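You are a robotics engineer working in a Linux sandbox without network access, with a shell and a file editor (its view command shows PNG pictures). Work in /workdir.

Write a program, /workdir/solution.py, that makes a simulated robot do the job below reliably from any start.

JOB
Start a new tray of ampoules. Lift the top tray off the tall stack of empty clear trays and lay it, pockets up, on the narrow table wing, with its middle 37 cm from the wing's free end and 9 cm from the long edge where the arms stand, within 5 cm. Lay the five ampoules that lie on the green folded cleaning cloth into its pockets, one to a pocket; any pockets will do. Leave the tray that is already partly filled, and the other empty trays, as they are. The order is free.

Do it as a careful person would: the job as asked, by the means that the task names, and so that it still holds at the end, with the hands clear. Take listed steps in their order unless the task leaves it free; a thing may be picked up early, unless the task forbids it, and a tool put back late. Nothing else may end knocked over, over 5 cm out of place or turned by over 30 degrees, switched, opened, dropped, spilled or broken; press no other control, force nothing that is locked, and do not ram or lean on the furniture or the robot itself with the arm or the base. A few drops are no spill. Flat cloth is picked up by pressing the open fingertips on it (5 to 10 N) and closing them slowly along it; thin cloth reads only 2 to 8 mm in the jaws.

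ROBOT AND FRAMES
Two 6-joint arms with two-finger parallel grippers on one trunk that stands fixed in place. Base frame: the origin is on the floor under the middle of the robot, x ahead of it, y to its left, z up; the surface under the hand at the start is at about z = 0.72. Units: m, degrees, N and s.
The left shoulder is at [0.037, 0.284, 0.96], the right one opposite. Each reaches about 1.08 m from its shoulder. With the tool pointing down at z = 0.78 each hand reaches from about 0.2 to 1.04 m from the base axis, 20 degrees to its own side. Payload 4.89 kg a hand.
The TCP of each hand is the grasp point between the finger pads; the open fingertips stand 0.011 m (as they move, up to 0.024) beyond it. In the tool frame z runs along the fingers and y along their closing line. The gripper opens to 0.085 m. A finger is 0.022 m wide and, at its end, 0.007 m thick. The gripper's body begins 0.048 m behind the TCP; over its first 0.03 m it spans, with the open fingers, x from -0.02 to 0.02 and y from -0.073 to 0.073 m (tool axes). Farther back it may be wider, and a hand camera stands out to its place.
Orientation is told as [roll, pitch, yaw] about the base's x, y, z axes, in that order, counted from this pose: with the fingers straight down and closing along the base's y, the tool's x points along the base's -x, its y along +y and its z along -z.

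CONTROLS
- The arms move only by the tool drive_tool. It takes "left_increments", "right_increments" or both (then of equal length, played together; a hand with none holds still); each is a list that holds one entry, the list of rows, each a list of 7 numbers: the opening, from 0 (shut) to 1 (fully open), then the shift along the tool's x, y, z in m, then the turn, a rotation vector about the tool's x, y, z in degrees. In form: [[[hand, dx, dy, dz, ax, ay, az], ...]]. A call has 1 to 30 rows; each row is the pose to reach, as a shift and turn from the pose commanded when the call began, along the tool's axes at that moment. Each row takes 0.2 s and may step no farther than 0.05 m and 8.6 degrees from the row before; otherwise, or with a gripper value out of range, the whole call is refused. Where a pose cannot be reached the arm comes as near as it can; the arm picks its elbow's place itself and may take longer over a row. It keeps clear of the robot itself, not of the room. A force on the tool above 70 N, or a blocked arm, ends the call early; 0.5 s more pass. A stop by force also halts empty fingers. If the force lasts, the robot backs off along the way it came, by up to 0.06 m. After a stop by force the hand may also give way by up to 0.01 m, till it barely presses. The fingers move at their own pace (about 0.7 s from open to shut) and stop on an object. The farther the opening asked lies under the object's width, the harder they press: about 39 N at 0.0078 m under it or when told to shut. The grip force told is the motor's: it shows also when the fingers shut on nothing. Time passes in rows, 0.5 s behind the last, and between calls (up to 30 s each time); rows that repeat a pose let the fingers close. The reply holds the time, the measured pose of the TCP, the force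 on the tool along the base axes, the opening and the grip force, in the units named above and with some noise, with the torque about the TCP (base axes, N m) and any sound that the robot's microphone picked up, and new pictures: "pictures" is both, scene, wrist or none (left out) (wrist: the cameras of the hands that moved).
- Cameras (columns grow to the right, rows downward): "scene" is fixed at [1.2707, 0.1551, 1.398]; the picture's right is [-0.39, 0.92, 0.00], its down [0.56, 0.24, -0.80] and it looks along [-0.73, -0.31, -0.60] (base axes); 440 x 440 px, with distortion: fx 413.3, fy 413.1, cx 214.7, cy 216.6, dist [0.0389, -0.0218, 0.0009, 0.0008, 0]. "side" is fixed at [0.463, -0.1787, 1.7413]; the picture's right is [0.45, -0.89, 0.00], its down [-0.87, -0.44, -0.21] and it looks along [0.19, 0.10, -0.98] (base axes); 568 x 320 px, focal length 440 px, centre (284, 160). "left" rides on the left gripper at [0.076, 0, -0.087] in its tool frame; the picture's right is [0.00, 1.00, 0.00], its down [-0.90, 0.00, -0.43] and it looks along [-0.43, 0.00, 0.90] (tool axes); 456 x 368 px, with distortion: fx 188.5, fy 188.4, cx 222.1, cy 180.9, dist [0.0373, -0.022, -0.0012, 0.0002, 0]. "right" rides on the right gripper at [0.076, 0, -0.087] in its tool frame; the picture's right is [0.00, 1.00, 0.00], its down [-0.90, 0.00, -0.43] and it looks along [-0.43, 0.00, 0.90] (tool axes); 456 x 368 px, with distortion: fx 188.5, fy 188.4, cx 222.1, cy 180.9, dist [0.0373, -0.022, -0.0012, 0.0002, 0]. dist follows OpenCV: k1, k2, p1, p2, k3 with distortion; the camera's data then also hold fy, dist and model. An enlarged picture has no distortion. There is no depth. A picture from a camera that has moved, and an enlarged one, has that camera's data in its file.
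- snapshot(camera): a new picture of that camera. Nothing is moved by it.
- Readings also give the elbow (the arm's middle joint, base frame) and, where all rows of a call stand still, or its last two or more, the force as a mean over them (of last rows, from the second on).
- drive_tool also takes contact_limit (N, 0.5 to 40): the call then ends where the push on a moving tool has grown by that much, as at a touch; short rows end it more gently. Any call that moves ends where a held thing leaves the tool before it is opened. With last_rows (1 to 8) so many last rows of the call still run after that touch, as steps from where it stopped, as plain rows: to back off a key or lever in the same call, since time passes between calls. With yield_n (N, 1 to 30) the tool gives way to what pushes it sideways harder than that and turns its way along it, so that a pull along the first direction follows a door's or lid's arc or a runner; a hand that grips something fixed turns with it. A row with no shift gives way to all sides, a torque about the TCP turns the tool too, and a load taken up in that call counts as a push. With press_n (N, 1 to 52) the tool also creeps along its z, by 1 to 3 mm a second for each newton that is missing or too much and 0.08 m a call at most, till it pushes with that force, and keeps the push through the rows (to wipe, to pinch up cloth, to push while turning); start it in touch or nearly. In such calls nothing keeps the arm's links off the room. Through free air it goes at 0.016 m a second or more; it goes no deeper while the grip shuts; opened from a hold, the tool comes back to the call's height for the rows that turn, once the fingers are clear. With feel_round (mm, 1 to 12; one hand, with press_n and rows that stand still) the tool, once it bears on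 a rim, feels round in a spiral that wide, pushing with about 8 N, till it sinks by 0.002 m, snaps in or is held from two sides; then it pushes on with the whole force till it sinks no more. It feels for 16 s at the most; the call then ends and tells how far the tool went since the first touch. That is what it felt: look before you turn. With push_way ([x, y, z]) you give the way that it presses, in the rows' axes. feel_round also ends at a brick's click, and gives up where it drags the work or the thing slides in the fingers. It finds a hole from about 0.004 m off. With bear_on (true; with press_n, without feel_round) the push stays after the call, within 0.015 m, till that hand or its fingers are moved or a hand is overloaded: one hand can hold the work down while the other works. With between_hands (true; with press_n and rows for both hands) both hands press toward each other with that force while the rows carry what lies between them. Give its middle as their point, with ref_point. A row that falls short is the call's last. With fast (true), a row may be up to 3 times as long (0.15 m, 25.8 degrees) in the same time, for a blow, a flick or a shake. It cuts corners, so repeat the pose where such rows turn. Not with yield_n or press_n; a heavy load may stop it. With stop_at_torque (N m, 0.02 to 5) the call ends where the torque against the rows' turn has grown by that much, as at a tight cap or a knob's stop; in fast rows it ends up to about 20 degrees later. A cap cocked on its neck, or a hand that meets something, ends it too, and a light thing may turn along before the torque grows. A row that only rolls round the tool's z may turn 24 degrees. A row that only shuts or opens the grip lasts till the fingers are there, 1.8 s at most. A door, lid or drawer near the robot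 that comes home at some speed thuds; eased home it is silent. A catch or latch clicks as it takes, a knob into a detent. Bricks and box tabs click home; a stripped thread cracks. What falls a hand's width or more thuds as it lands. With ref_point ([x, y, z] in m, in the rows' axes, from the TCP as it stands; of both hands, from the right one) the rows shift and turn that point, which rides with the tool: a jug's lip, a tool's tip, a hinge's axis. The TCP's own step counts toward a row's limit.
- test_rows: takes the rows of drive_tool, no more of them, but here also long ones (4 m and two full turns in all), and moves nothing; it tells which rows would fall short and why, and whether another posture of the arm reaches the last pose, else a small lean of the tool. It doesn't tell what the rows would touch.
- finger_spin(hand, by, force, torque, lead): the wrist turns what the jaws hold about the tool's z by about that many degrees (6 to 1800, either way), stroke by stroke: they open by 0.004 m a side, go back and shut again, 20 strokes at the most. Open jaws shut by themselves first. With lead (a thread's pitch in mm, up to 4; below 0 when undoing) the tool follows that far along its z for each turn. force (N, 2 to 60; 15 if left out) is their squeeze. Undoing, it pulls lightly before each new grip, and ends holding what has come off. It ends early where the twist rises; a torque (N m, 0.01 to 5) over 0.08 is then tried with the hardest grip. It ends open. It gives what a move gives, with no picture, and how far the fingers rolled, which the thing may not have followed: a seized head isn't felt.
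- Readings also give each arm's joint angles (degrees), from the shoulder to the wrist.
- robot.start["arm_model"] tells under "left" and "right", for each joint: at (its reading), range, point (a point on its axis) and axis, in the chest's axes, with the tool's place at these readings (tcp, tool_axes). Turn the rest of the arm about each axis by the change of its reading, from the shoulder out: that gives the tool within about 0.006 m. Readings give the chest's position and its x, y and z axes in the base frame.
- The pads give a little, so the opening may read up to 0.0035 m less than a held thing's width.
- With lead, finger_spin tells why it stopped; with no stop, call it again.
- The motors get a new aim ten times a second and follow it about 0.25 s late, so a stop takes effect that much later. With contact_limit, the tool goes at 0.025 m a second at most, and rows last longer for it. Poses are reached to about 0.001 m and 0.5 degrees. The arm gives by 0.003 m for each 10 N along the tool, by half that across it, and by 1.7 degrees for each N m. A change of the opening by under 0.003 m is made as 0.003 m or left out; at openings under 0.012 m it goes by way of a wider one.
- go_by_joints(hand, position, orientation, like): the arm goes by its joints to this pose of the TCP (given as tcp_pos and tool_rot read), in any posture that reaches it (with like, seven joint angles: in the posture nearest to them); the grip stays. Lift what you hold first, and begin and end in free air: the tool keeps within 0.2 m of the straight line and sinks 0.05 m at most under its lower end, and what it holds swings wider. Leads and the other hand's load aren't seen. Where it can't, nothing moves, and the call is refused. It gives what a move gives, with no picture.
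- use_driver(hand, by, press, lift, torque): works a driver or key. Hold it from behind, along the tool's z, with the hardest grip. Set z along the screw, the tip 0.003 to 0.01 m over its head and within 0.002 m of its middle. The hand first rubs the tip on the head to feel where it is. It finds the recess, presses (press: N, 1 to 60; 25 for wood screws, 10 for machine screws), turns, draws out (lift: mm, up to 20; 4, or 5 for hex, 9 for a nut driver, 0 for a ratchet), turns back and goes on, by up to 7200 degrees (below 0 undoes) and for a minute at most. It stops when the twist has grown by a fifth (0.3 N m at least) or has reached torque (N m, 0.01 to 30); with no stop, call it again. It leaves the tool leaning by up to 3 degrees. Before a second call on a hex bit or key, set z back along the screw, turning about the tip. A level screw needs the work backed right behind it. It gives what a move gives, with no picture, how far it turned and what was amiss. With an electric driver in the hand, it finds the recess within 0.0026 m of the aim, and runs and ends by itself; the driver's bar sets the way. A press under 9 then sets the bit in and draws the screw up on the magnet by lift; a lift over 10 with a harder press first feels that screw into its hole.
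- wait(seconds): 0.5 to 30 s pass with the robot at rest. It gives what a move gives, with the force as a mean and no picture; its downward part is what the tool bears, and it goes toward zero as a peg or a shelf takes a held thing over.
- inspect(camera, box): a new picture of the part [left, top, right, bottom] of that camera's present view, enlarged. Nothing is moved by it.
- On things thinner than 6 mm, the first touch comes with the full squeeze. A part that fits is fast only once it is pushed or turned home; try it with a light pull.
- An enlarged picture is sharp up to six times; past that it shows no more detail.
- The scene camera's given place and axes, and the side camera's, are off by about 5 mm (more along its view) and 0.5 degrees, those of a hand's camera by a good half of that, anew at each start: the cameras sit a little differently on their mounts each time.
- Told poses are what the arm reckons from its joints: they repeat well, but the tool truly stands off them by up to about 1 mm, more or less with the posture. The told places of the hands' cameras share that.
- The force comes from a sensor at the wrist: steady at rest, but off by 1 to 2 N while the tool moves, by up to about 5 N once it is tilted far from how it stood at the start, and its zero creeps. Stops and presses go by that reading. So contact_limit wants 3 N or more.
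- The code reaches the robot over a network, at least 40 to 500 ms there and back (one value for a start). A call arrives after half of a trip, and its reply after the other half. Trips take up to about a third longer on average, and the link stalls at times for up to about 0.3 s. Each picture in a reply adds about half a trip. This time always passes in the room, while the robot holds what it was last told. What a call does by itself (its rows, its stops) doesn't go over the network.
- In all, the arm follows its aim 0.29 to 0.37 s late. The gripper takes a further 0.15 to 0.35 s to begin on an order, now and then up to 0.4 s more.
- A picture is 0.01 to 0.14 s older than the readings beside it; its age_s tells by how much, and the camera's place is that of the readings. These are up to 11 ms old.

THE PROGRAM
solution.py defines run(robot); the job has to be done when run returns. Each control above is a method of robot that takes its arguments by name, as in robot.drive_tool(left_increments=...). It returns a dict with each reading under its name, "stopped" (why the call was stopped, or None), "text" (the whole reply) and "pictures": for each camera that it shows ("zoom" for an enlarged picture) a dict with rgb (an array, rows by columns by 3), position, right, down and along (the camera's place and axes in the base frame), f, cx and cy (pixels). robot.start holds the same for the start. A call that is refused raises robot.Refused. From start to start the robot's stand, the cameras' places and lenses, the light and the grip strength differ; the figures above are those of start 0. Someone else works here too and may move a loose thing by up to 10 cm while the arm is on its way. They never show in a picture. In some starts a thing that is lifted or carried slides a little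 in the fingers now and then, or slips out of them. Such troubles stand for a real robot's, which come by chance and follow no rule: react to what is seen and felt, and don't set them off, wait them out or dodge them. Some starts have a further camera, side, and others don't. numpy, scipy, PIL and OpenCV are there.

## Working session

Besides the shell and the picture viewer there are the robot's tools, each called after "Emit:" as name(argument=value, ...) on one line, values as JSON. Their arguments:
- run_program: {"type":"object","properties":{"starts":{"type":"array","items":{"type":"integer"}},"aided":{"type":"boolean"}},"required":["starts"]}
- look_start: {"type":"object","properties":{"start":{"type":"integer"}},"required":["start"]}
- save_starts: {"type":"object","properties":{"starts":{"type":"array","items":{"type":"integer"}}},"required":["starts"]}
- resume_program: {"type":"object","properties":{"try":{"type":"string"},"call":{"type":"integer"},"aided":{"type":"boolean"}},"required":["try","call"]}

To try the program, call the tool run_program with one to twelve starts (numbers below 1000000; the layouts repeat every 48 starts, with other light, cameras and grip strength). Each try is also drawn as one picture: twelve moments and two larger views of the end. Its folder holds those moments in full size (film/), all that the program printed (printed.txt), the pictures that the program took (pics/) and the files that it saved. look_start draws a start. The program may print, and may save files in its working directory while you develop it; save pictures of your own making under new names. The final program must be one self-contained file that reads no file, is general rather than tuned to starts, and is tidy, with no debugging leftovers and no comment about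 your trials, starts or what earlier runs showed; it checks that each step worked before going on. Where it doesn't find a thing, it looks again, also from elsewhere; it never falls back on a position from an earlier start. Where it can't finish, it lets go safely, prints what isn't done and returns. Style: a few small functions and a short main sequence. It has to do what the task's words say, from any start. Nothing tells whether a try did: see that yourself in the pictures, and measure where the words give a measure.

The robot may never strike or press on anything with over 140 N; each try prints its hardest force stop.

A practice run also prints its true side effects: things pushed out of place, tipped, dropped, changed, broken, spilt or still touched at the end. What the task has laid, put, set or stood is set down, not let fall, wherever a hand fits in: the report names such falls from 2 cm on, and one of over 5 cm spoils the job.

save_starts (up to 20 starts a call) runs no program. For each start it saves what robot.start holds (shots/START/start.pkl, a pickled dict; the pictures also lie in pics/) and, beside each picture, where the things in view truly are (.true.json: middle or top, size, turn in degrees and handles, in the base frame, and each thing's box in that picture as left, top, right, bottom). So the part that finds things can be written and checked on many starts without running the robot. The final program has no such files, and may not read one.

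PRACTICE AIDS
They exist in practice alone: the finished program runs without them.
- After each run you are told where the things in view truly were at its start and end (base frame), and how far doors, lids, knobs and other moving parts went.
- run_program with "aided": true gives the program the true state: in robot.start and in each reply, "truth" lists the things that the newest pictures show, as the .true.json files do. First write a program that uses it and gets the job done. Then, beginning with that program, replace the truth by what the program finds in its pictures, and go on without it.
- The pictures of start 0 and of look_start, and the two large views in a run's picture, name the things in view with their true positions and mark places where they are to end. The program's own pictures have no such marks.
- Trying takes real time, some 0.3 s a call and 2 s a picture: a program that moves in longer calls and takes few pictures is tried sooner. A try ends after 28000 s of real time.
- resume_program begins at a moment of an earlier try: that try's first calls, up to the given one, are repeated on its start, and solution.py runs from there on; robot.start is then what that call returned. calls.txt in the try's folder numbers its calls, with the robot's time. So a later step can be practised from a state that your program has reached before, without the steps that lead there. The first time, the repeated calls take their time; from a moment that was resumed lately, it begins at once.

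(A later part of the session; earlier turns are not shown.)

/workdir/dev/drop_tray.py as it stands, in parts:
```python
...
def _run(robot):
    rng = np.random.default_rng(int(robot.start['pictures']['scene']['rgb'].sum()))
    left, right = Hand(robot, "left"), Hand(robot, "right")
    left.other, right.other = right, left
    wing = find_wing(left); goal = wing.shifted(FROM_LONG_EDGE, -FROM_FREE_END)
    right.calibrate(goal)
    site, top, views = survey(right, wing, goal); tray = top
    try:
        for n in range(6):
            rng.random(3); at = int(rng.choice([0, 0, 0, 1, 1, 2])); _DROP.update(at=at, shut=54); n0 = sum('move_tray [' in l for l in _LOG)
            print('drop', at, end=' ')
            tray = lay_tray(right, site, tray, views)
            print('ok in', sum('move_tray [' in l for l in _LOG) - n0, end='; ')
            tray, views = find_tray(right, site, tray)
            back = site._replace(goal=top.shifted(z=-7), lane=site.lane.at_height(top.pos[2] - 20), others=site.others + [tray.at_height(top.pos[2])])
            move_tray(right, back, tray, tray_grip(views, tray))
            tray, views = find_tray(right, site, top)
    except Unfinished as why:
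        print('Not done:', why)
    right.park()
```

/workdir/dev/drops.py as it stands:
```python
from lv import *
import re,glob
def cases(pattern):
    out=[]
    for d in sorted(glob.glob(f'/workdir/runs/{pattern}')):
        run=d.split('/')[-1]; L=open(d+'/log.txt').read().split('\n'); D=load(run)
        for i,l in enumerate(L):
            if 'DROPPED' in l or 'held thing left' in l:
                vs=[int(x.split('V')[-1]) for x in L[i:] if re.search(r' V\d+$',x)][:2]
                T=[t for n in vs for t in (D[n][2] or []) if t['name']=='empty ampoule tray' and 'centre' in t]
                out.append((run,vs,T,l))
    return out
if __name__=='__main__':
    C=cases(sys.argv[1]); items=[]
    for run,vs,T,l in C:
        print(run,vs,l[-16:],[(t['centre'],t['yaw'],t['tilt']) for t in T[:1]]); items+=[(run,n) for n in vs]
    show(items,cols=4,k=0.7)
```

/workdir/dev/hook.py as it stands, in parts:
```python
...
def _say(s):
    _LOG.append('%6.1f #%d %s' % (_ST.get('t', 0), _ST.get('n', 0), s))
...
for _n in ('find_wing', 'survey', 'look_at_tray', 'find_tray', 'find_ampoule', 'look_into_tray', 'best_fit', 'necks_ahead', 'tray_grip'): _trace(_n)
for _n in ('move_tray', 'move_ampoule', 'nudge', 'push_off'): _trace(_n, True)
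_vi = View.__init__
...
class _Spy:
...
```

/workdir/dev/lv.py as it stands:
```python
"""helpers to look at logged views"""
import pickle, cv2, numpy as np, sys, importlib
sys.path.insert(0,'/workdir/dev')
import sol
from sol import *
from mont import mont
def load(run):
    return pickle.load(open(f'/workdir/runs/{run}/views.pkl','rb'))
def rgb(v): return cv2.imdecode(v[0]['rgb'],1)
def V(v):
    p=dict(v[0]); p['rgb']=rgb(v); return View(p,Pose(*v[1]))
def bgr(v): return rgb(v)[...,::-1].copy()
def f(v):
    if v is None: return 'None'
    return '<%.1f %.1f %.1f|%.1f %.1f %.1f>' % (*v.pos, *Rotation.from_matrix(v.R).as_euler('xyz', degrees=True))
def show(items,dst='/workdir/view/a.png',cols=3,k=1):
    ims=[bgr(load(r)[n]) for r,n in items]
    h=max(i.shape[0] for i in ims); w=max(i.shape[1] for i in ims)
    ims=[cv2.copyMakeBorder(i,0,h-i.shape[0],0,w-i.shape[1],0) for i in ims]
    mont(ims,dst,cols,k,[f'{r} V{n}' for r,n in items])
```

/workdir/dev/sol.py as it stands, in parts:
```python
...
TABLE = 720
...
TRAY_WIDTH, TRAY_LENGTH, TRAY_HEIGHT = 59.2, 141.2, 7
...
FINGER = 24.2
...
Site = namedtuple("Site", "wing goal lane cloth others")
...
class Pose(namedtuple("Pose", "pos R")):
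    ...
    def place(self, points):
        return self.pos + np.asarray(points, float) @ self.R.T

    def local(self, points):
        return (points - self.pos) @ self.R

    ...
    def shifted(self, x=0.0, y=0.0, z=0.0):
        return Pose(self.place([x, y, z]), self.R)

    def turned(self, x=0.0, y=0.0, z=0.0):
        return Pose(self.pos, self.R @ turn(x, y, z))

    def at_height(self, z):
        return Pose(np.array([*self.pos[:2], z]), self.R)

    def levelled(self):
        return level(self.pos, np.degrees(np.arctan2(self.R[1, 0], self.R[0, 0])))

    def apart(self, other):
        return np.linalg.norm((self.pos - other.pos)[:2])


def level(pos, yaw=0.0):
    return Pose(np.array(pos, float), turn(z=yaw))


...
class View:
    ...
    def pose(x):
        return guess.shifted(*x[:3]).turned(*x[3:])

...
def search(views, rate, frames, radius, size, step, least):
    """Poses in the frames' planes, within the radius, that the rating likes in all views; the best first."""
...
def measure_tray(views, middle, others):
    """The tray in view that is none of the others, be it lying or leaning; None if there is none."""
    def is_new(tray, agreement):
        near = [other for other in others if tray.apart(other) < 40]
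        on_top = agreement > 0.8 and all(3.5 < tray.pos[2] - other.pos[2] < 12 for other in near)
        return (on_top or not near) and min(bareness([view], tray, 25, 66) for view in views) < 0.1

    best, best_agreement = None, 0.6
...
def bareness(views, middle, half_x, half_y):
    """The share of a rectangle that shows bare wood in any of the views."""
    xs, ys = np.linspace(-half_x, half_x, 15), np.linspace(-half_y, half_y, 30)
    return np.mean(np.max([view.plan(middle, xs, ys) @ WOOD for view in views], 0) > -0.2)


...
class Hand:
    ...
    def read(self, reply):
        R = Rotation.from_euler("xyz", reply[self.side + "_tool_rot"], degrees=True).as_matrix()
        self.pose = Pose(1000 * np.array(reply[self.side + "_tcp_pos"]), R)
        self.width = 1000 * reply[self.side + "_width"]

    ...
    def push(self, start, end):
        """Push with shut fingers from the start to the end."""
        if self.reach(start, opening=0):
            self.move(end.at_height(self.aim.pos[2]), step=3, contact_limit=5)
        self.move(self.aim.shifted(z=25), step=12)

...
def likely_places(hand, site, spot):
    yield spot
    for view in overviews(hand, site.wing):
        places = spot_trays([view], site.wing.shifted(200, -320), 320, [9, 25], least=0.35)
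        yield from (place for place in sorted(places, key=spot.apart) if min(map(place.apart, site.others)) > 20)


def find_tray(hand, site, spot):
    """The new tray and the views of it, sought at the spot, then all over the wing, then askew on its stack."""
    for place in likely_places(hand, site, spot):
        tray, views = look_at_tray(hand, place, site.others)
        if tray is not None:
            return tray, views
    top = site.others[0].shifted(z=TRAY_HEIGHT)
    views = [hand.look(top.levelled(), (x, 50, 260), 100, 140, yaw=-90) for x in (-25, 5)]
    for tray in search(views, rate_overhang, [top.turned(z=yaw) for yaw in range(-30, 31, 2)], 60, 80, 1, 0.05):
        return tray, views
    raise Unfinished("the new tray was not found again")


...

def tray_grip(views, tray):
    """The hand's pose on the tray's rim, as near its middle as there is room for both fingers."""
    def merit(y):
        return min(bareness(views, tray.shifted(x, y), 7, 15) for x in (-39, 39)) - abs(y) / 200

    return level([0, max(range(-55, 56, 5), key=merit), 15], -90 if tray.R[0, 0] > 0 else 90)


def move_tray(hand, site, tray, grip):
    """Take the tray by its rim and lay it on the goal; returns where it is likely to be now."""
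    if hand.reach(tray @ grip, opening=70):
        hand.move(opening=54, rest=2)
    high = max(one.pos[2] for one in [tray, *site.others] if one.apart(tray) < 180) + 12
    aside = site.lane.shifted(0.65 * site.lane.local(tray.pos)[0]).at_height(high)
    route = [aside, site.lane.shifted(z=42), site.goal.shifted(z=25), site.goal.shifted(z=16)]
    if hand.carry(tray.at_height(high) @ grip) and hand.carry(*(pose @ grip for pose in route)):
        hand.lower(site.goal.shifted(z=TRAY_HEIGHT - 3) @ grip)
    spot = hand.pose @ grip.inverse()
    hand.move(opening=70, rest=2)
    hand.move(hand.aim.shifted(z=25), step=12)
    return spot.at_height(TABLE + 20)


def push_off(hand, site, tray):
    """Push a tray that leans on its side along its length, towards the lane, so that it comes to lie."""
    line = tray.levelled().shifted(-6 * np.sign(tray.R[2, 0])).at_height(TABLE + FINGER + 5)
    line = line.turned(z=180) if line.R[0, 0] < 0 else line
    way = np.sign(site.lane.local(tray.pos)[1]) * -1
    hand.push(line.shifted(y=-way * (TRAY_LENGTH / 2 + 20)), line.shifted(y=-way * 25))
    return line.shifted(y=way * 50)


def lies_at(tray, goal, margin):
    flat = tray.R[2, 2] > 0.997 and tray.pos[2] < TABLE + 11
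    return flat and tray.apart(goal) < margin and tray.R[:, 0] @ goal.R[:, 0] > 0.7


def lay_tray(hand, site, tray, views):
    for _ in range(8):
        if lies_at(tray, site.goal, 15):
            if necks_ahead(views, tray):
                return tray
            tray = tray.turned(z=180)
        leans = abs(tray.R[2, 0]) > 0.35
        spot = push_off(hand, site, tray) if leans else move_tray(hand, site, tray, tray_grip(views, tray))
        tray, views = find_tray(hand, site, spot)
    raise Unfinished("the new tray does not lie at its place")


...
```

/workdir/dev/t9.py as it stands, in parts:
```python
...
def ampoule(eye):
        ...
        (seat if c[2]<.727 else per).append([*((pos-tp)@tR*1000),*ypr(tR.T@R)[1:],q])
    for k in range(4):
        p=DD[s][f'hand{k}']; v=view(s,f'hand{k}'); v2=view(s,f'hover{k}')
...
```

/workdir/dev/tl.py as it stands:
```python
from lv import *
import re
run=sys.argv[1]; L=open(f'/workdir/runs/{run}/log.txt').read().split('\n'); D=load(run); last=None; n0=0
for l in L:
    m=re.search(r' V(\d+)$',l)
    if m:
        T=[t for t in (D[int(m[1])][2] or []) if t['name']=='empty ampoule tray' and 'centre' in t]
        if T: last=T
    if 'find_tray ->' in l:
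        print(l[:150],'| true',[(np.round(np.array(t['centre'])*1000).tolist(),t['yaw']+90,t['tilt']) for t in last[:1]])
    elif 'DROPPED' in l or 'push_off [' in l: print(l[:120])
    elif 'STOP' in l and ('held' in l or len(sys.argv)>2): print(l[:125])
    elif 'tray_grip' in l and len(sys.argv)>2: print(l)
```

```bash
cd /workdir/dev; python - <<'E'
s=open('sol.py').read()
a=s.index('def tray_grip(views, tray):'); b=s.index('def move_tray(')
s=s[:a]+'''def tray_grip(site, tray, views):
    """The hand's pose on the tray's rim, as near its middle as there is room for both fingers; else None."""
    def has_room(y):
        return abs(tray.R[2, 0]) < 0.35 and min(bareness(views, tray.shifted(x, y), 11, 18) for x in (-46, 46)) > 0.9

    for y in sorted(range(-45, 46, 5), key=abs):
        if tray.pos[2] > site.others[0].pos[2] or has_room(y):
            return level([0, y, 14], -90 if tray.R[0, 0] > 0 else 90)
    return None


'''+s[b:]
a=s.index('def push_off('); b=s.index('def lies_at(')
s=s[:a]+'''def push_clear(hand, site, tray):
    """Push a tray that leans or is hemmed in along its length, towards the lane; returns where it went."""
    line = tray.levelled().shifted(-12 * tray.R[2, 0]).at_height(TABLE + FINGER + 3)
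    line = line.turned(z=180) if line.R[0, 0] < 0 else line
    way = -np.copysign(1, site.lane.local(tray.pos)[1])
    hand.push(line.shifted(y=-way * (TRAY_LENGTH / 2 + 20)), line.shifted(y=-way * 25))
    return line.shifted(y=way * 50).at_height(TABLE + 20)


'''+s[b:]
s=s.replace('''        leans = abs(tray.R[2, 0]) > 0.35
        spot = push_off(hand, site, tray) if leans else move_tray(hand, site, tray, tray_grip(views, tray))
''','''        grip = tray_grip(site, tray, views)
        spot = push_clear(hand, site, tray) if grip is None else move_tray(hand, site, tray, grip)
''')
s=s.replace("    for _ in range(8):\n        if lies_at","    for _ in range(10):\n        if lies_at")
s=s.replace('''        near = [other for other in others if tray.apart(other) < 40]
        on_top = agreement > 0.8 and all(3.5 < tray.pos[2] - other.pos[2] < 12 for other in near)
        return (on_top or not near) and min(bareness([view], tray, 25, 66) for view in views) < 0.1
''','''        if min(bareness([view], tray, 25, 66) for view in views) > 0.1:
            return False
        return (all(tray.apart(other) > 40 for other in others)
                or agreement > 0.8 and 3.5 < tray.pos[2] - others[0].pos[2] < 12)
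''')
s=s.replace("top = site.others[0].shifted(z=TRAY_HEIGHT)\n","top = site.others[0].shifted(z=TRAY_HEIGHT - 1)\n")
s=s.replace("if min(map(place.apart, site.others)) > 20)","if min(map(place.apart, site.others)) > 30)")
open('sol.py','w').write(s)
h=open('hook.py').read().replace("'push_off'","'push_clear'"); open('hook.py','w').write(h)
h=open('drop_tray.py').read().replace("tray_grip(views, tray)","tray_grip(site, tray, views)").replace("range(6)","range(4)").replace("[0, 0, 0, 1, 1, 2]","[0, 1, 1, 1, 1, 2]").replace("sum('move_tray [' in l for l in _LOG)","sum('move_tray [' in l or 'push_clear [' in l for l in _LOG)"); open('drop_tray.py','w').write(h)
h=open('tl.py').read().replace("push_off","push_clear"); open('tl.py','w').write(h)
E
cat > t23.py <<'E'
from drops import *
from inh import poses,P
C=[c for p in sys.argv[1:] for c in cases(p)]
for run,vs,T,l in C:
    if not T: continue
    D=load(run); views=[V(D[n]) for n in vs]; t=T[0]; c=np.array(t['centre'])*1000
    if c[2]>760: continue
    o=np.array([x for x in D[vs[0]][2] if 'wing' in x['name']][0]['top'])*1000
    others=[level(o+[116,-49,47]),level(o+[-16,-118,19]),level(o+[50,-222,19])]
    r=measure_tray(views,level(c+[10,-8,0]),others); site=Site(None,None,None,None,others)
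    g=r and tray_grip(site,r,views)
    print(run,vs,c-o,t['yaw']+90,t['tilt'],f(r),g and g.pos[1])
E
python t23.py '018_*' '019_*' '021_*' '022_*'
```

```text
018_start2 [5, 6] [ 47. -11.   6.] 3.0 6 <737.6 -40.1 729.9|-0.2 -5.8 3.1> None
018_start3 [5, 6] [ 42. -12.   3.] 3.0 0 <831.1 -92.9 726.5|0.4 -0.0 3.0> None
018_start3 [13, 14] [33. 24.  6.] -1.0 3 <821.7 -55.5 730.0|-2.5 -0.1 -0.9> 15.0
018_start3 [21, 22] [ 66. -26.  26.] 1.0 55 <855.6 -106.5 744.0|-1.5 -47.1 2.4> None
018_start4 [5, 6] [ 43. -13.   3.] 2.0 0 <731.8 -91.9 726.5|0.4 -0.4 1.8> None
018_start4 [13, 14] [47.  8.  9.] -3.0 12 <735.0 -71.1 732.0|0.5 -12.1 -3.4> 35.0
018_start5 [6, 7] [ 47. -20.   7.] 3.0 7 <787.7 -101.0 729.6|0.3 -6.7 2.3> None
019_start2 [5, 6] [ 44. -12.   3.] 2.0 0 <734.9 -41.5 727.2|0.1 -0.0 1.8> None
019_start3 [5, 6] [44. 23.  3.] 1.0 0 <832.1 -57.1 727.3|-0.1 -0.1 1.1> 15.0
019_start3 [7, 8] [52. 25.  3.] -1.0 0 <840.9 -55.5 727.2|-0.2 0.2 -0.9> 15.0
019_start4 [5, 6] [47. 17.  9.] -4.0 12 <735.1 -61.2 732.6|-0.2 -12.5 -3.9> 25.0
019_start5 [6, 7] [44. 18.  3.] 0.0 0 <785.2 -61.8 726.6|0.0 0.5 -0.6> 20.0
021_start4 [5, 6] [47.  0. 12.] -4.0 19 <735.5 -79.0 734.9|-0.2 -16.7 -4.2> 45.0
021_start5 [6, 7] [ 44. -12.   3.] 0.0 0 <784.4 -92.6 726.5|0.4 0.3 0.0> None
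022_start2 [24, 25] [41. -6.  3.] 3.0 0 <732.5 -35.5 727.0|-0.1 0.0 2.7> 40.0
022_start2 [32, 33] [44.  8.  3.] 1.0 0 <734.6 -21.0 727.9|0.2 -0.4 0.5> 30.0
022_start2 [38, 39] [-33.  13.   7.] 1.0 3 None None
022_start2 [47, 48] [-99.  27.   3.] 1.0 0 None None
022_start2 [58, 59] [-96. -17.   3.] 1.0 0 None None
022_start2 [69, 70] [-92. -11.   3.] 2.0 0 None None
022_start3 [111, 112] [ 52. -21.   6.] -6.0 6 <840.9 -101.3 729.6|-0.1 -5.2 -5.9> 35.0
022_start4 [5, 6] [48. -8.  9.] 0.0 12 <736.0 -87.0 731.9|0.5 -11.9 0.2> None
022_start4 [17, 18] [-97. -44.   3.] 0.0 0 <592.4 -122.8 726.8|-0.1 0.3 0.4> 0.0
022_start4 [36, 37] [-34.   5.   8.] -2.0 5 None None
022_start4 [45, 46] [-102.   -1.    3.] 0.0 0 None None
022_start4 [56, 57] [-100.   -9.    3.] 0.0 0 None None
022_start4 [65, 66] [-101.    0.    3.] -2.0 0 None None
022_start5 [21, 22] [51. -7. 12.] 2.0 20 <791.2 -87.0 734.8|-0.1 -17.4 1.2> None
022_start5 [27, 28] [-91.  24.   3.] 2.0 0 None None
022_start5 [36, 37] [-101.  -25.    3.] -1.0 0 None None
022_start5 [41, 42] [-103.  -47.    3.] 0.0 0 <637.5 -127.1 726.7|-0.0 0.9 0.1> 0.0
022_start5 [45, 46] [-102.  -44.    3.] 0.0 0 None None
022_start5 [52, 53] [-101.  -25.    3.] -1.0 0 None None
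022_start5 [61, 62] [-100.  -40.    3.] -2.0 0 None None
```

```bash
cd /workdir; cat dev/sol.py dev/hook.py dev/drop_tray.py > solution.py
```

```text
(no output)
```

Emit:
run_program(starts=[3,13,14,15], aided=true)

```text
start 3: the program ran to its end; ended at 613 s after 292 calls; force stops 0; side effects: none; picture: runs/023_start3/film.png
truly, at the start (base frame, m): empty ampoule tray middle [0.906, -0.129, 0.771], turned -88.0 degrees; narrow table wing top [0.79, -0.08, 0.72], turned -90.0 degrees; ampoule middle [0.736, 0.045, 0.745], turned -90.0 degrees; empty ampoule tray top [0.906, -0.129, 0.768], turned -88.0 degrees; ampoule middle [0.736, 0.09, 0.745], turned -90.0 degrees; ampoule middle [0.736, 0.135, 0.745], turned -90.0 degrees; ampoule middle [0.736, 0.18, 0.745], turned -90.0 degrees; ampoule middle [0.796, 0.11, 0.745], turned -90.0 degrees; long carton flap middle [0.746, -0.428, 0.798], turned to 204.1 degrees (shut 0.0, open 170.0); folded cleaning cloth middle [0.73, 0.11, 0.73], turned -90.0 degrees; ampoule middle [0.775, -0.204, 0.726], turned -87.0 degrees; ampoule middle [0.774, -0.191, 0.726], turned -87.0 degrees; ampoule middle [0.773, -0.178, 0.726], turned -87.0 degrees; begun ampoule tray middle [0.774, -0.198, 0.723], turned -87.0 degrees; ampoule middle [0.773, -0.165, 0.726], turned -87.0 degrees; ampoule middle [0.772, -0.152, 0.726], turned -87.0 degrees
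truly, at the end (base frame, m): empty ampoule tray middle [0.905, -0.129, 0.771], turned -88.0 degrees; narrow table wing top [0.79, -0.08, 0.72], turned -90.0 degrees; ampoule middle [0.736, 0.045, 0.745], turned -90.0 degrees; empty ampoule tray top [0.905, -0.129, 0.768], turned -88.0 degrees; ampoule middle [0.736, 0.09, 0.745], turned -90.0 degrees; ampoule middle [0.736, 0.135, 0.745], turned -90.0 degrees; ampoule middle [0.736, 0.18, 0.745], turned -90.0 degrees; ampoule middle [0.796, 0.11, 0.745], turned -90.0 degrees; short carton flap middle [0.613, -0.609, 0.824], turned to 3.9 degrees (shut 0.0, open 170.0); ampoule middle [0.639, -0.54, 0.769], turned -29.0 degrees; ampoule middle [0.658, -0.532, 0.776], turned -54.0 degrees; ampoule middle [0.667, -0.5, 0.774], turned 80.0 degrees; ampoule middle [0.658, -0.553, 0.773], turned 87.0 degrees; ampoule middle [0.668, -0.535, 0.769], turned -53.0 degrees; ampoule middle [0.679, -0.493, 0.769], turned -90.0 degrees; ampoule middle [0.692, -0.508, 0.769], turned -86.0 degrees
truly, parts that move: long carton flap turns from 0 (shut) to 170 (open) degrees: 204.1 at the start, 204.1 to 204.1 on the way, 204.1 at the end; short carton flap turns from 0 (shut) to 170 (open) degrees: 3.9 at the start, 3.9 to 3.9 on the way, 3.9 at the end; carton side panel turns from 86 (shut) to 0 (open) degrees: 0.9 at the start, 0.9 to 0.9 on the way, 0.9 at the end; carton end flap turns from 0 (shut) to 92 (open) degrees: 0 at the start, 0 to 0 on the way, 0 at the end
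drop 1 ok in 3; drop 1 ok in 4; drop 0 ok in 3; drop 1 ok in 3; t 613.1 trays 15 amps 0 nudges 0 slips 1

start 13: the program ran to its end; ended at 489 s after 238 calls; force stops 0; side effects: none; picture: runs/023_start13/film.png
truly, at the start (base frame, m): empty ampoule tray middle [0.906, -0.079, 0.771], turned -88.0 degrees; narrow table wing top [0.79, -0.03, 0.72], turned -90.0 degrees; ampoule middle [0.736, 0.095, 0.745], turned -90.0 degrees; empty ampoule tray top [0.906, -0.079, 0.768], turned -88.0 degrees; ampoule middle [0.736, 0.14, 0.745], turned -90.0 degrees; ampoule middle [0.736, 0.185, 0.745], turned -90.0 degrees; ampoule middle [0.736, 0.23, 0.745], turned -90.0 degrees; ampoule middle [0.796, 0.16, 0.745], turned -90.0 degrees; folded cleaning cloth middle [0.73, 0.16, 0.73], turned -90.0 degrees; ampoule middle [0.774, -0.141, 0.726], turned -87.0 degrees; ampoule middle [0.775, -0.154, 0.726], turned -87.0 degrees; ampoule middle [0.773, -0.128, 0.726], turned -87.0 degrees; ampoule middle [0.773, -0.115, 0.726], turned -87.0 degrees; ampoule middle [0.772, -0.102, 0.726], turned -87.0 degrees; ampoule middle [0.771, -0.089, 0.726], turned -87.0 degrees; long carton flap middle [0.746, -0.378, 0.798], turned to 204.1 degrees (shut 0.0, open 170.0)
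truly, at the end (base frame, m): empty ampoule tray middle [0.905, -0.079, 0.771], turned -88.0 degrees; narrow table wing top [0.79, -0.03, 0.72], turned -90.0 degrees; ampoule middle [0.736, 0.095, 0.745], turned -90.0 degrees; empty ampoule tray top [0.905, -0.079, 0.768], turned -88.0 degrees; ampoule middle [0.736, 0.14, 0.745], turned -90.0 degrees; ampoule middle [0.736, 0.185, 0.745], turned -90.0 degrees; ampoule middle [0.736, 0.23, 0.745], turned -90.0 degrees; ampoule middle [0.796, 0.16, 0.745], turned -90.0 degrees; short carton flap middle [0.613, -0.559, 0.824], turned to 3.9 degrees (shut 0.0, open 170.0); ampoule middle [0.658, -0.482, 0.776], turned -54.0 degrees; ampoule middle [0.658, -0.503, 0.773], turned 87.0 degrees; ampoule middle [0.653, -0.525, 0.769], turned 84.0 degrees; ampoule middle [0.682, -0.516, 0.769], turned -94.0 degrees; ampoule middle [0.681, -0.518, 0.78], turned -113.0 degrees; ampoule middle [0.704, -0.467, 0.779], turned 79.0 degrees; ampoule middle [0.671, -0.562, 0.778], turned -66.0 degrees
truly, parts that move: long carton flap turns from 0 (shut) to 170 (open) degrees: 204.1 at the start, 204.1 to 204.1 on the way, 204.1 at the end; short carton flap turns from 0 (shut) to 170 (open) degrees: 3.9 at the start, 3.9 to 3.9 on the way, 3.9 at the end; carton side panel turns from 86 (shut) to 0 (open) degrees: 0.9 at the start, 0.9 to 0.9 on the way, 0.9 at the end; carton end flap turns from 0 (shut) to 92 (open) degrees: 0 at the start, 0 to 0 on the way, 0 at the end
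drop 1 ok in 2; drop 1 ok in 3; drop 1 ok in 2; drop 1 ok in 2; t 488.7 trays 12 amps 0 nudges 0 slips 1

start 14: the program ran to its end; ended at 463 s after 233 calls; force stops 0; side effects: none; picture: runs/023_start14/film.png
truly, at the start (base frame, m): empty ampoule tray middle [0.806, -0.079, 0.771], turned -88.0 degrees; narrow table wing top [0.69, -0.03, 0.72], turned -90.0 degrees; ampoule middle [0.636, 0.095, 0.745], turned -90.0 degrees; empty ampoule tray top [0.806, -0.079, 0.768], turned -88.0 degrees; ampoule middle [0.636, 0.14, 0.745], turned -90.0 degrees; ampoule middle [0.636, 0.185, 0.745], turned -90.0 degrees; ampoule middle [0.636, 0.23, 0.745], turned -90.0 degrees; ampoule middle [0.696, 0.16, 0.745], turned -90.0 degrees; long carton flap middle [0.646, -0.378, 0.798], turned to 204.1 degrees (shut 0.0, open 170.0); ampoule middle [0.675, -0.154, 0.726], turned -87.0 degrees; empty ampoule tray middle [0.739, -0.252, 0.73], turned -179.0 degrees; ampoule middle [0.674, -0.141, 0.726], turned -87.0 degrees; begun ampoule tray middle [0.674, -0.148, 0.723], turned -87.0 degrees; ampoule middle [0.673, -0.128, 0.726], turned -87.0 degrees; empty ampoule tray middle [0.74, -0.252, 0.723], turned -178.0 degrees; folded cleaning cloth middle [0.63, 0.16, 0.73], turned -90.0 degrees
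truly, at the end (base frame, m): empty ampoule tray middle [0.717, -0.052, 0.728], turned -87.0 degrees; narrow table wing top [0.69, -0.03, 0.72], turned -90.0 degrees; ampoule middle [0.636, 0.095, 0.745], turned -90.0 degrees; empty ampoule tray top [0.717, -0.052, 0.725], turned -87.0 degrees; ampoule middle [0.636, 0.14, 0.745], turned -90.0 degrees; ampoule middle [0.636, 0.185, 0.745], turned -90.0 degrees; ampoule middle [0.636, 0.23, 0.745], turned -90.0 degrees; ampoule middle [0.696, 0.16, 0.745], turned -90.0 degrees; short carton flap middle [0.513, -0.559, 0.824], turned to 3.9 degrees (shut 0.0, open 170.0); ampoule middle [0.558, -0.503, 0.773], turned 87.0 degrees; ampoule middle [0.604, -0.467, 0.779], turned 79.0 degrees; ampoule middle [0.522, -0.56, 0.769], turned -37.0 degrees; ampoule middle [0.547, -0.535, 0.769], turned -104.0 degrees; ampoule middle [0.581, -0.518, 0.78], turned -113.0 degrees; ampoule middle [0.582, -0.516, 0.769], turned -94.0 degrees; ampoule middle [0.596, -0.524, 0.78], turned -21.0 degrees
truly, parts that move: long carton flap turns from 0 (shut) to 170 (open) degrees: 204.1 at the start, 204.1 to 204.1 on the way, 204.1 at the end; short carton flap turns from 0 (shut) to 170 (open) degrees: 3.9 at the start, 3.9 to 3.9 on the way, 3.9 at the end; carton end flap turns from 0 (shut) to 92 (open) degrees: 0 at the start, 0 to 0 on the way, 0 at the end; carton side panel turns from 86 (shut) to 0 (open) degrees: 0.9 at the start, 0.9 to 0.9 on the way, 0.9 at the end
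drop 1 ok in 2; drop 1 ok in 3; drop 2 ok in 2; drop 2 ok in 2; t 462.6 trays 12 amps 0 nudges 0 slips 1

start 15: the program ran to its end; ended at 765 s after 305 calls; force stops 0; side effects: none; picture: runs/023_start15/film.png
truly, at the start (base frame, m): empty ampoule tray middle [0.906, -0.129, 0.771], turned -88.0 degrees; narrow table wing top [0.79, -0.08, 0.72], turned -90.0 degrees; ampoule middle [0.736, 0.045, 0.745], turned -90.0 degrees; empty ampoule tray top [0.906, -0.129, 0.768], turned -88.0 degrees; ampoule middle [0.736, 0.09, 0.745], turned -90.0 degrees; ampoule middle [0.736, 0.135, 0.745], turned -90.0 degrees; ampoule middle [0.736, 0.18, 0.745], turned -90.0 degrees; ampoule middle [0.796, 0.11, 0.745], turned -90.0 degrees; ampoule middle [0.773, -0.178, 0.726], turned -87.0 degrees; ampoule middle [0.773, -0.165, 0.726], turned -87.0 degrees; ampoule middle [0.774, -0.191, 0.726], turned -87.0 degrees; ampoule middle [0.772, -0.152, 0.726], turned -87.0 degrees; ampoule middle [0.775, -0.204, 0.726], turned -87.0 degrees; ampoule middle [0.771, -0.139, 0.726], turned -87.0 degrees; begun ampoule tray middle [0.774, -0.198, 0.723], turned -87.0 degrees; folded cleaning cloth middle [0.73, 0.11, 0.73], turned -90.0 degrees
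truly, at the end (base frame, m): empty ampoule tray middle [0.89, -0.126, 0.77], turned -88.0 degrees; narrow table wing top [0.79, -0.08, 0.72], turned -90.0 degrees; ampoule middle [0.736, 0.045, 0.745], turned -90.0 degrees; empty ampoule tray top [0.89, -0.126, 0.768], turned -88.0 degrees; ampoule middle [0.736, 0.09, 0.745], turned -90.0 degrees; ampoule middle [0.736, 0.135, 0.745], turned -90.0 degrees; ampoule middle [0.736, 0.18, 0.745], turned -90.0 degrees; ampoule middle [0.796, 0.11, 0.745], turned -90.0 degrees; short carton flap middle [0.613, -0.609, 0.824], turned to 3.9 degrees (shut 0.0, open 170.0); ampoule middle [0.639, -0.54, 0.769], turned -29.0 degrees; ampoule middle [0.658, -0.532, 0.776], turned -54.0 degrees; ampoule middle [0.667, -0.5, 0.774], turned 80.0 degrees; ampoule middle [0.658, -0.553, 0.773], turned 87.0 degrees; ampoule middle [0.668, -0.535, 0.769], turned -53.0 degrees; ampoule middle [0.679, -0.493, 0.769], turned -90.0 degrees; ampoule middle [0.692, -0.508, 0.769], turned -86.0 degrees
truly, parts that move: short carton flap turns from 0 (shut) to 170 (open) degrees: 3.9 at the start, 3.9 to 3.9 on the way, 3.9 at the end; long carton flap turns from 0 (shut) to 170 (open) degrees: 204.1 at the start, 204.1 to 204.1 on the way, 204.1 at the end; carton end flap turns from 0 (shut) to 92 (open) degrees: 0 at the start, 0 to 0 on the way, 0 at the end; carton side panel turns from 86 (shut) to 0 (open) degrees: 0.9 at the start, 0.9 to 0.9 on the way, 0.9 at the end
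drop 1 ok in 2; drop 1 ok in 4; drop 1 ok in 2; drop 2 ok in 2; t 765.1 trays 14 amps 0 nudges 0 slips 3
```

```bash
cd /workdir/dev; cp sol.py sol_v3.py; python tl.py 023_start3 | cut -c1-135 | head -42; python tl.py 023_start15 | cut -c1-135 | sed -n 6,22p
```

```text
  31.4 #19 DROPPED at row 1
  39.3 #26 find_tray -> [<833.9 -95.6 727.0|0.3 0.2 1.5>, [V5, V6]] | true [([835.0, -95.0, 723.0], 2.0, 0)]
  39.3 #26 push_clear [right, site, <833.9 -95.6 727.0|0.3 0.2 1.5>]
  61.0 #35 find_tray -> [<832.9 -43.8 727.3|0.0 -0.1 1.1>, [V7, V8]] | true [([834.0, -44.0, 723.0], 1.0, 0)]
  84.4 #49 find_tray -> [<688.8 -121.7 727.0|-0.1 0.5 -0.3>, [V9, V10]] | true [([690.0, -122.0, 723.0], 0.0, 0)]
  89.9 #53 find_tray -> [<688.9 -122.1 727.6|0.1 -0.0 -0.4>, [V11, V12]] | true [([690.0, -122.0, 723.0], 0.0, 0)]
 114.9 #67 find_tray -> [<902.8 -128.7 774.5|-0.1 -2.5 2.5>, [V13, V14]] | true [([904.0, -128.0, 771.0], 3.0, 3)]
 127.7 #74 DROPPED at row 1
 135.8 #81 find_tray -> [<836.6 -100.2 731.8|-0.1 -9.9 2.4>, [V15, V16]] | true [([838.0, -100.0, 729.0], 2.0, 12)]
 135.8 #81 push_clear [right, site, <836.6 -100.2 731.8|-0.1 -9.9 2.4>]
 168.8 #90 find_tray -> [<831.5 -47.4 727.1|-0.1 -0.0 2.3>, [V17, V18]] | true [([833.0, -47.0, 723.0], 2.0, 0)]
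 182.4 #96   r 11 rows open 54 -> [ 689.7 -115.9  757. ] [0.0, 0.4, -89.9] w 54.1 gf 0.1 F [0.2, 0.4, 0.2]  STOP stopped in r
 190.8 #103 find_tray -> [<685.6 -91.0 727.2|-0.1 0.5 -4.3>, [V19, V20]] | true [([686.0, -91.0, 723.0], -4.0, 0)]
 213.9 #117 find_tray -> [<688.8 -122.0 727.1|-0.1 0.1 -0.1>, [V21, V22]] | true [([690.0, -122.0, 723.0], 0.0, 0)]
 219.8 #121 find_tray -> [<689.1 -121.9 727.5|0.0 0.1 -0.1>, [V23, V24]] | true [([690.0, -122.0, 723.0], 0.0, 0)]
 244.7 #135 find_tray -> [<903.6 -129.2 773.9|-0.2 -3.5 2.1>, [V25, V26]] | true [([905.0, -129.0, 771.0], 2.0, 4)]
 256.9 #142 DROPPED at row 0
 264.8 #149 find_tray -> [<870.0 -108.6 789.5|0.2 -44.5 0.7>, [V27, V28]] | true [([880.0, -107.0, 769.0], 1.0, 4)]
 373.4 #181 find_tray -> [<882.8 -106.4 772.5|0.2 -3.5 2.2>, [V40, V41]] | true [([884.0, -106.0, 769.0], 1.0, 4)]
 394.8 #195 find_tray -> [<689.5 -122.7 727.1|-0.0 0.2 -0.1>, [V42, V43]] | true [([690.0, -123.0, 723.0], 0.0, 0)]
 400.4 #199 find_tray -> [<689.4 -122.8 727.2|0.1 -0.0 -0.1>, [V44, V45]] | true [([690.0, -123.0, 723.0], 0.0, 0)]
 425.4 #213 find_tray -> [<903.8 -129.3 774.4|-0.1 -3.4 2.2>, [V46, V47]] | true [([905.0, -129.0, 771.0], 2.0, 4)]
 437.6 #220 DROPPED at row 1
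 445.5 #227 find_tray -> [<870.0 -103.5 785.7|-0.7 -34.7 1.1>, [V48, V49]] | true [([877.0, -103.0, 769.0], 1.0, 4)]
 555.3 #259 find_tray -> [<878.6 -103.6 772.3|0.3 -3.5 0.2>, [V61, V62]] | true [([880.0, -103.0, 769.0], 0.0, 4)]
 576.5 #273 find_tray -> [<689.3 -121.6 727.2|-0.1 0.2 -0.1>, [V63, V64]] | true [([690.0, -121.0, 723.0], 0.0, 0)]
 582.1 #277 find_tray -> [<689.5 -121.7 727.3|-0.0 -0.1 -0.2>, [V65, V66]] | true [([690.0, -121.0, 723.0], 0.0, 0)]
 607.1 #291 find_tray -> [<903.4 -129.5 774.5|-0.0 -3.5 2.3>, [V67, V68]] | true [([905.0, -129.0, 771.0], 2.0, 4)]
 206.9 #87 DROPPED at row 1
 216.3 #94 find_tray -> [<869.4 -102.8 784.3|1.2 -32.0 -0.1>, [V24, V25]] | true [([875.0, -103.0, 770.0], 1.0, 3)]
 335.4 #126 find_tray -> [<880.0 -103.5 771.8|-0.2 -3.7 1.9>, [V37, V38]] | true [([880.0, -104.0, 770.0], 0.0, 3)]
 347.9 #132   r 13 rows open 54 -> [ 689.8 -112.8  760.4] [-0.1, 0.0, -90.1] w 53.2 gf 0.0 F [-0.5, -1.3, 0.3]  STOP stopped 
 357.4 #139 find_tray -> [<693.1 -79.0 726.8|-0.3 0.5 1.3>, [V39, V40]] | true [([694.0, -80.0, 723.0], 2.0, 0)]
 384.0 #153 find_tray -> [<689.5 -117.8 726.5|-0.5 0.3 0.0>, [V41, V42]] | true [([690.0, -119.0, 723.0], 0.0, 0)]
 390.9 #157 find_tray -> [<689.5 -117.9 727.0|-0.2 0.6 0.0>, [V43, V44]] | true [([690.0, -119.0, 723.0], 0.0, 0)]
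 418.5 #171 find_tray -> [<903.3 -129.0 774.2|-0.3 -4.0 2.0>, [V45, V46]] | true [([904.0, -130.0, 771.0], 2.0, 4)]
 432.8 #178 DROPPED at row 1
 530.4 #207 find_tray -> [<879.2 -108.5 771.7|-0.2 -3.7 1.9>, [V58, V59]] | true [([881.0, -109.0, 770.0], 2.0, 2)]
 543.3 #213   r 13 rows open 54 -> [ 689.4 -118.5  750.3] [-0.4, 0.0, -90.3] w 53.2 gf 0.1 F [-0.4, -1.4, 0.8]  STOP stopped 
 553.0 #220 find_tray -> [<684.6 -116.5 726.8|-0.5 0.5 0.7>, [V60, V61]] | true [([685.0, -117.0, 723.0], 1.0, 0)]
 559.8 #224 find_tray -> [<684.5 -116.4 727.1|-0.2 0.2 0.6>, [V62, V63]] | true [([685.0, -117.0, 723.0], 1.0, 0)]
 586.1 #237 find_tray -> [<904.1 -128.5 774.5|0.1 -2.7 2.0>, [V64, V65]] | true [([906.0, -129.0, 770.0], 2.0, 3)]
 600.4 #244 DROPPED at row 2
 609.8 #251 find_tray -> [<835.0 -73.2 731.8|0.1 -11.6 -4.4>, [V66, V67]] | true [([837.0, -73.0, 729.0], -4.0, 12)]
 637.0 #265 find_tray -> [<689.3 -116.6 727.0|-0.3 0.4 0.3>, [V68, V69]] | true [([690.0, -117.0, 723.0], 1.0, 0)]
```

```bash
cd /workdir/dev; python - <<'E'
s=open('sol.py').read()
s=s.replace('''        return (all(tray.apart(other) > 40 for other in others)
                or agreement > 0.8 and 3.5 < tray.pos[2] - others[0].pos[2] < 12)
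''','''        if others and tray.pos[2] > TABLE + 35:
            return agreement > 0.8 and tray.R[2, 2] > 0.98 and 3.5 < tray.pos[2] - others[0].pos[2] < 12
        return all(tray.apart(other) > 40 for other in others)
''')
open('sol.py','w').write(s)
E
cat > drop_amp.py <<'E'

# ======== practice: let ampoules fall on the way or sit otherwise in the fingers ========
_DROP = {}
_call0 = _Spy.__getattr__
def _call1(s, name):
    inner = _call0(s, name)
    def call(**k):
        key = 'left_increments'
        if name == 'drive_tool' and _DROP.get('call') is not None and key in k and abs(k[key][0][0][0] * 85 - 4) < 0.1:
            _DROP['call'] -= 1
            if _DROP['call'] < 0:
                _DROP['call'] = None
                rows = [list(r) for r in k[key][0]]; at = int(_DROP['u'] * (len(rows) - 1))
                for r in rows[at:]: r[0] = 22 / 85
                inner(**{key: [rows[:at + 3]]})
                out = inner(**{key: [[[4 / 85, 0, 0, 0, 0, 0, 0]] * 2]})
                out['stopped'] = 'dropped'; _say('DROPPED at row %d of %d' % (at, len(rows)))
                return out
        return inner(**k)
    return call
_Spy.__getattr__ = _call1
_take = take_ampoule
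def take_ampoule(hand, ampoule, trays):
    rng = _DROP.setdefault('rng', np.random.default_rng(int(hand.robot.start['pictures']['scene']['rgb'].sum())))
    u = rng.random(); _DROP['call'] = None
    if _DROP.get('n', 0) < 6 and u < 0.8:
        _DROP['n'] = _DROP.get('n', 0) + 1
        if u < 0.55: _DROP.update(call=int(rng.choice([1, 2, 2, 2, 2, 2, 3])), u=rng.random())
        else:
            dx, pitch = rng.choice([-8, -5, 5, 8]), rng.choice([-8, 0, 8]); _say('SLIDE %d %d' % (dx, pitch))
            g = ampoule.shifted(dx - 7).levelled().turned(y=10 + pitch).shifted(z=FINGER - 3)
            _take(hand, ampoule.shifted(dx), trays); hand.pose = hand.pose.shifted(-dx); return
    _take(hand, ampoule, trays)
E
cat > al.py <<'E'
import sys,re,numpy as np,pickle
from scipy.spatial.transform import Rotation as Ro
def poses(s): return [np.array([float(x) for x in m.replace('|',' ').split()]) for m in re.findall(r'<([^<>]*)>',s)]
def rel(t,a):
    R=Ro.from_euler('xyz',t[3:],degrees=True).as_matrix(); A=Ro.from_euler('xyz',a[3:],degrees=True).as_matrix()
    p=(a[:3]-t[:3])@R; ax=A[:,0]@R
    ok=abs(p[0]-.8)<1.9 and abs(p[2])<1.5 and ax[0]>.99
    return '[%.0f]'%p[1] if ok else '(%.1f %.1f %.1f p%.1f y%.0f)'%(*p,-np.degrees(np.arcsin(ax[2])),np.degrees(np.arctan2(ax[1],ax[0])))
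for run in sys.argv[1:]:
    print('==',run); T=None
    for l in open(f'/workdir/runs/{run}/log.txt'):
        h=l[:12]
        if re.search(r' V\d+$',l): v=l.split()[-1]
        if 'look_into_tray ->' in l:
            P=poses(l.split('->',1)[1]); T=P[0] if P else T
            print(h,v,'TRAY',np.round(P[0][[0,1,2,5]]).tolist() if P else None,' '.join(rel(P[0],a) for a in sorted(P[1:],key=lambda a:a[1])))
        elif 'move_ampoule [' in l: print(h,'  move',rel(T,poses(l)[0]),l.split(',')[-1].strip(),v)
        elif 'nudge [' in l: print(h,'  nudge',rel(T,poses(l)[0]))
        elif 'DROPPED' in l or 'SLIDE' in l: print(l.rstrip())
        elif ('STOP' in l or 'SOUND' in l) and ' l ' in l: print(re.sub(r'stopped in row \d+ \(left hand\): ','',l)[:150].rstrip())
E
cd ..; cat dev/sol.py dev/hook.py dev/drop_amp.py > solution.py
```

```text
(no output)
```

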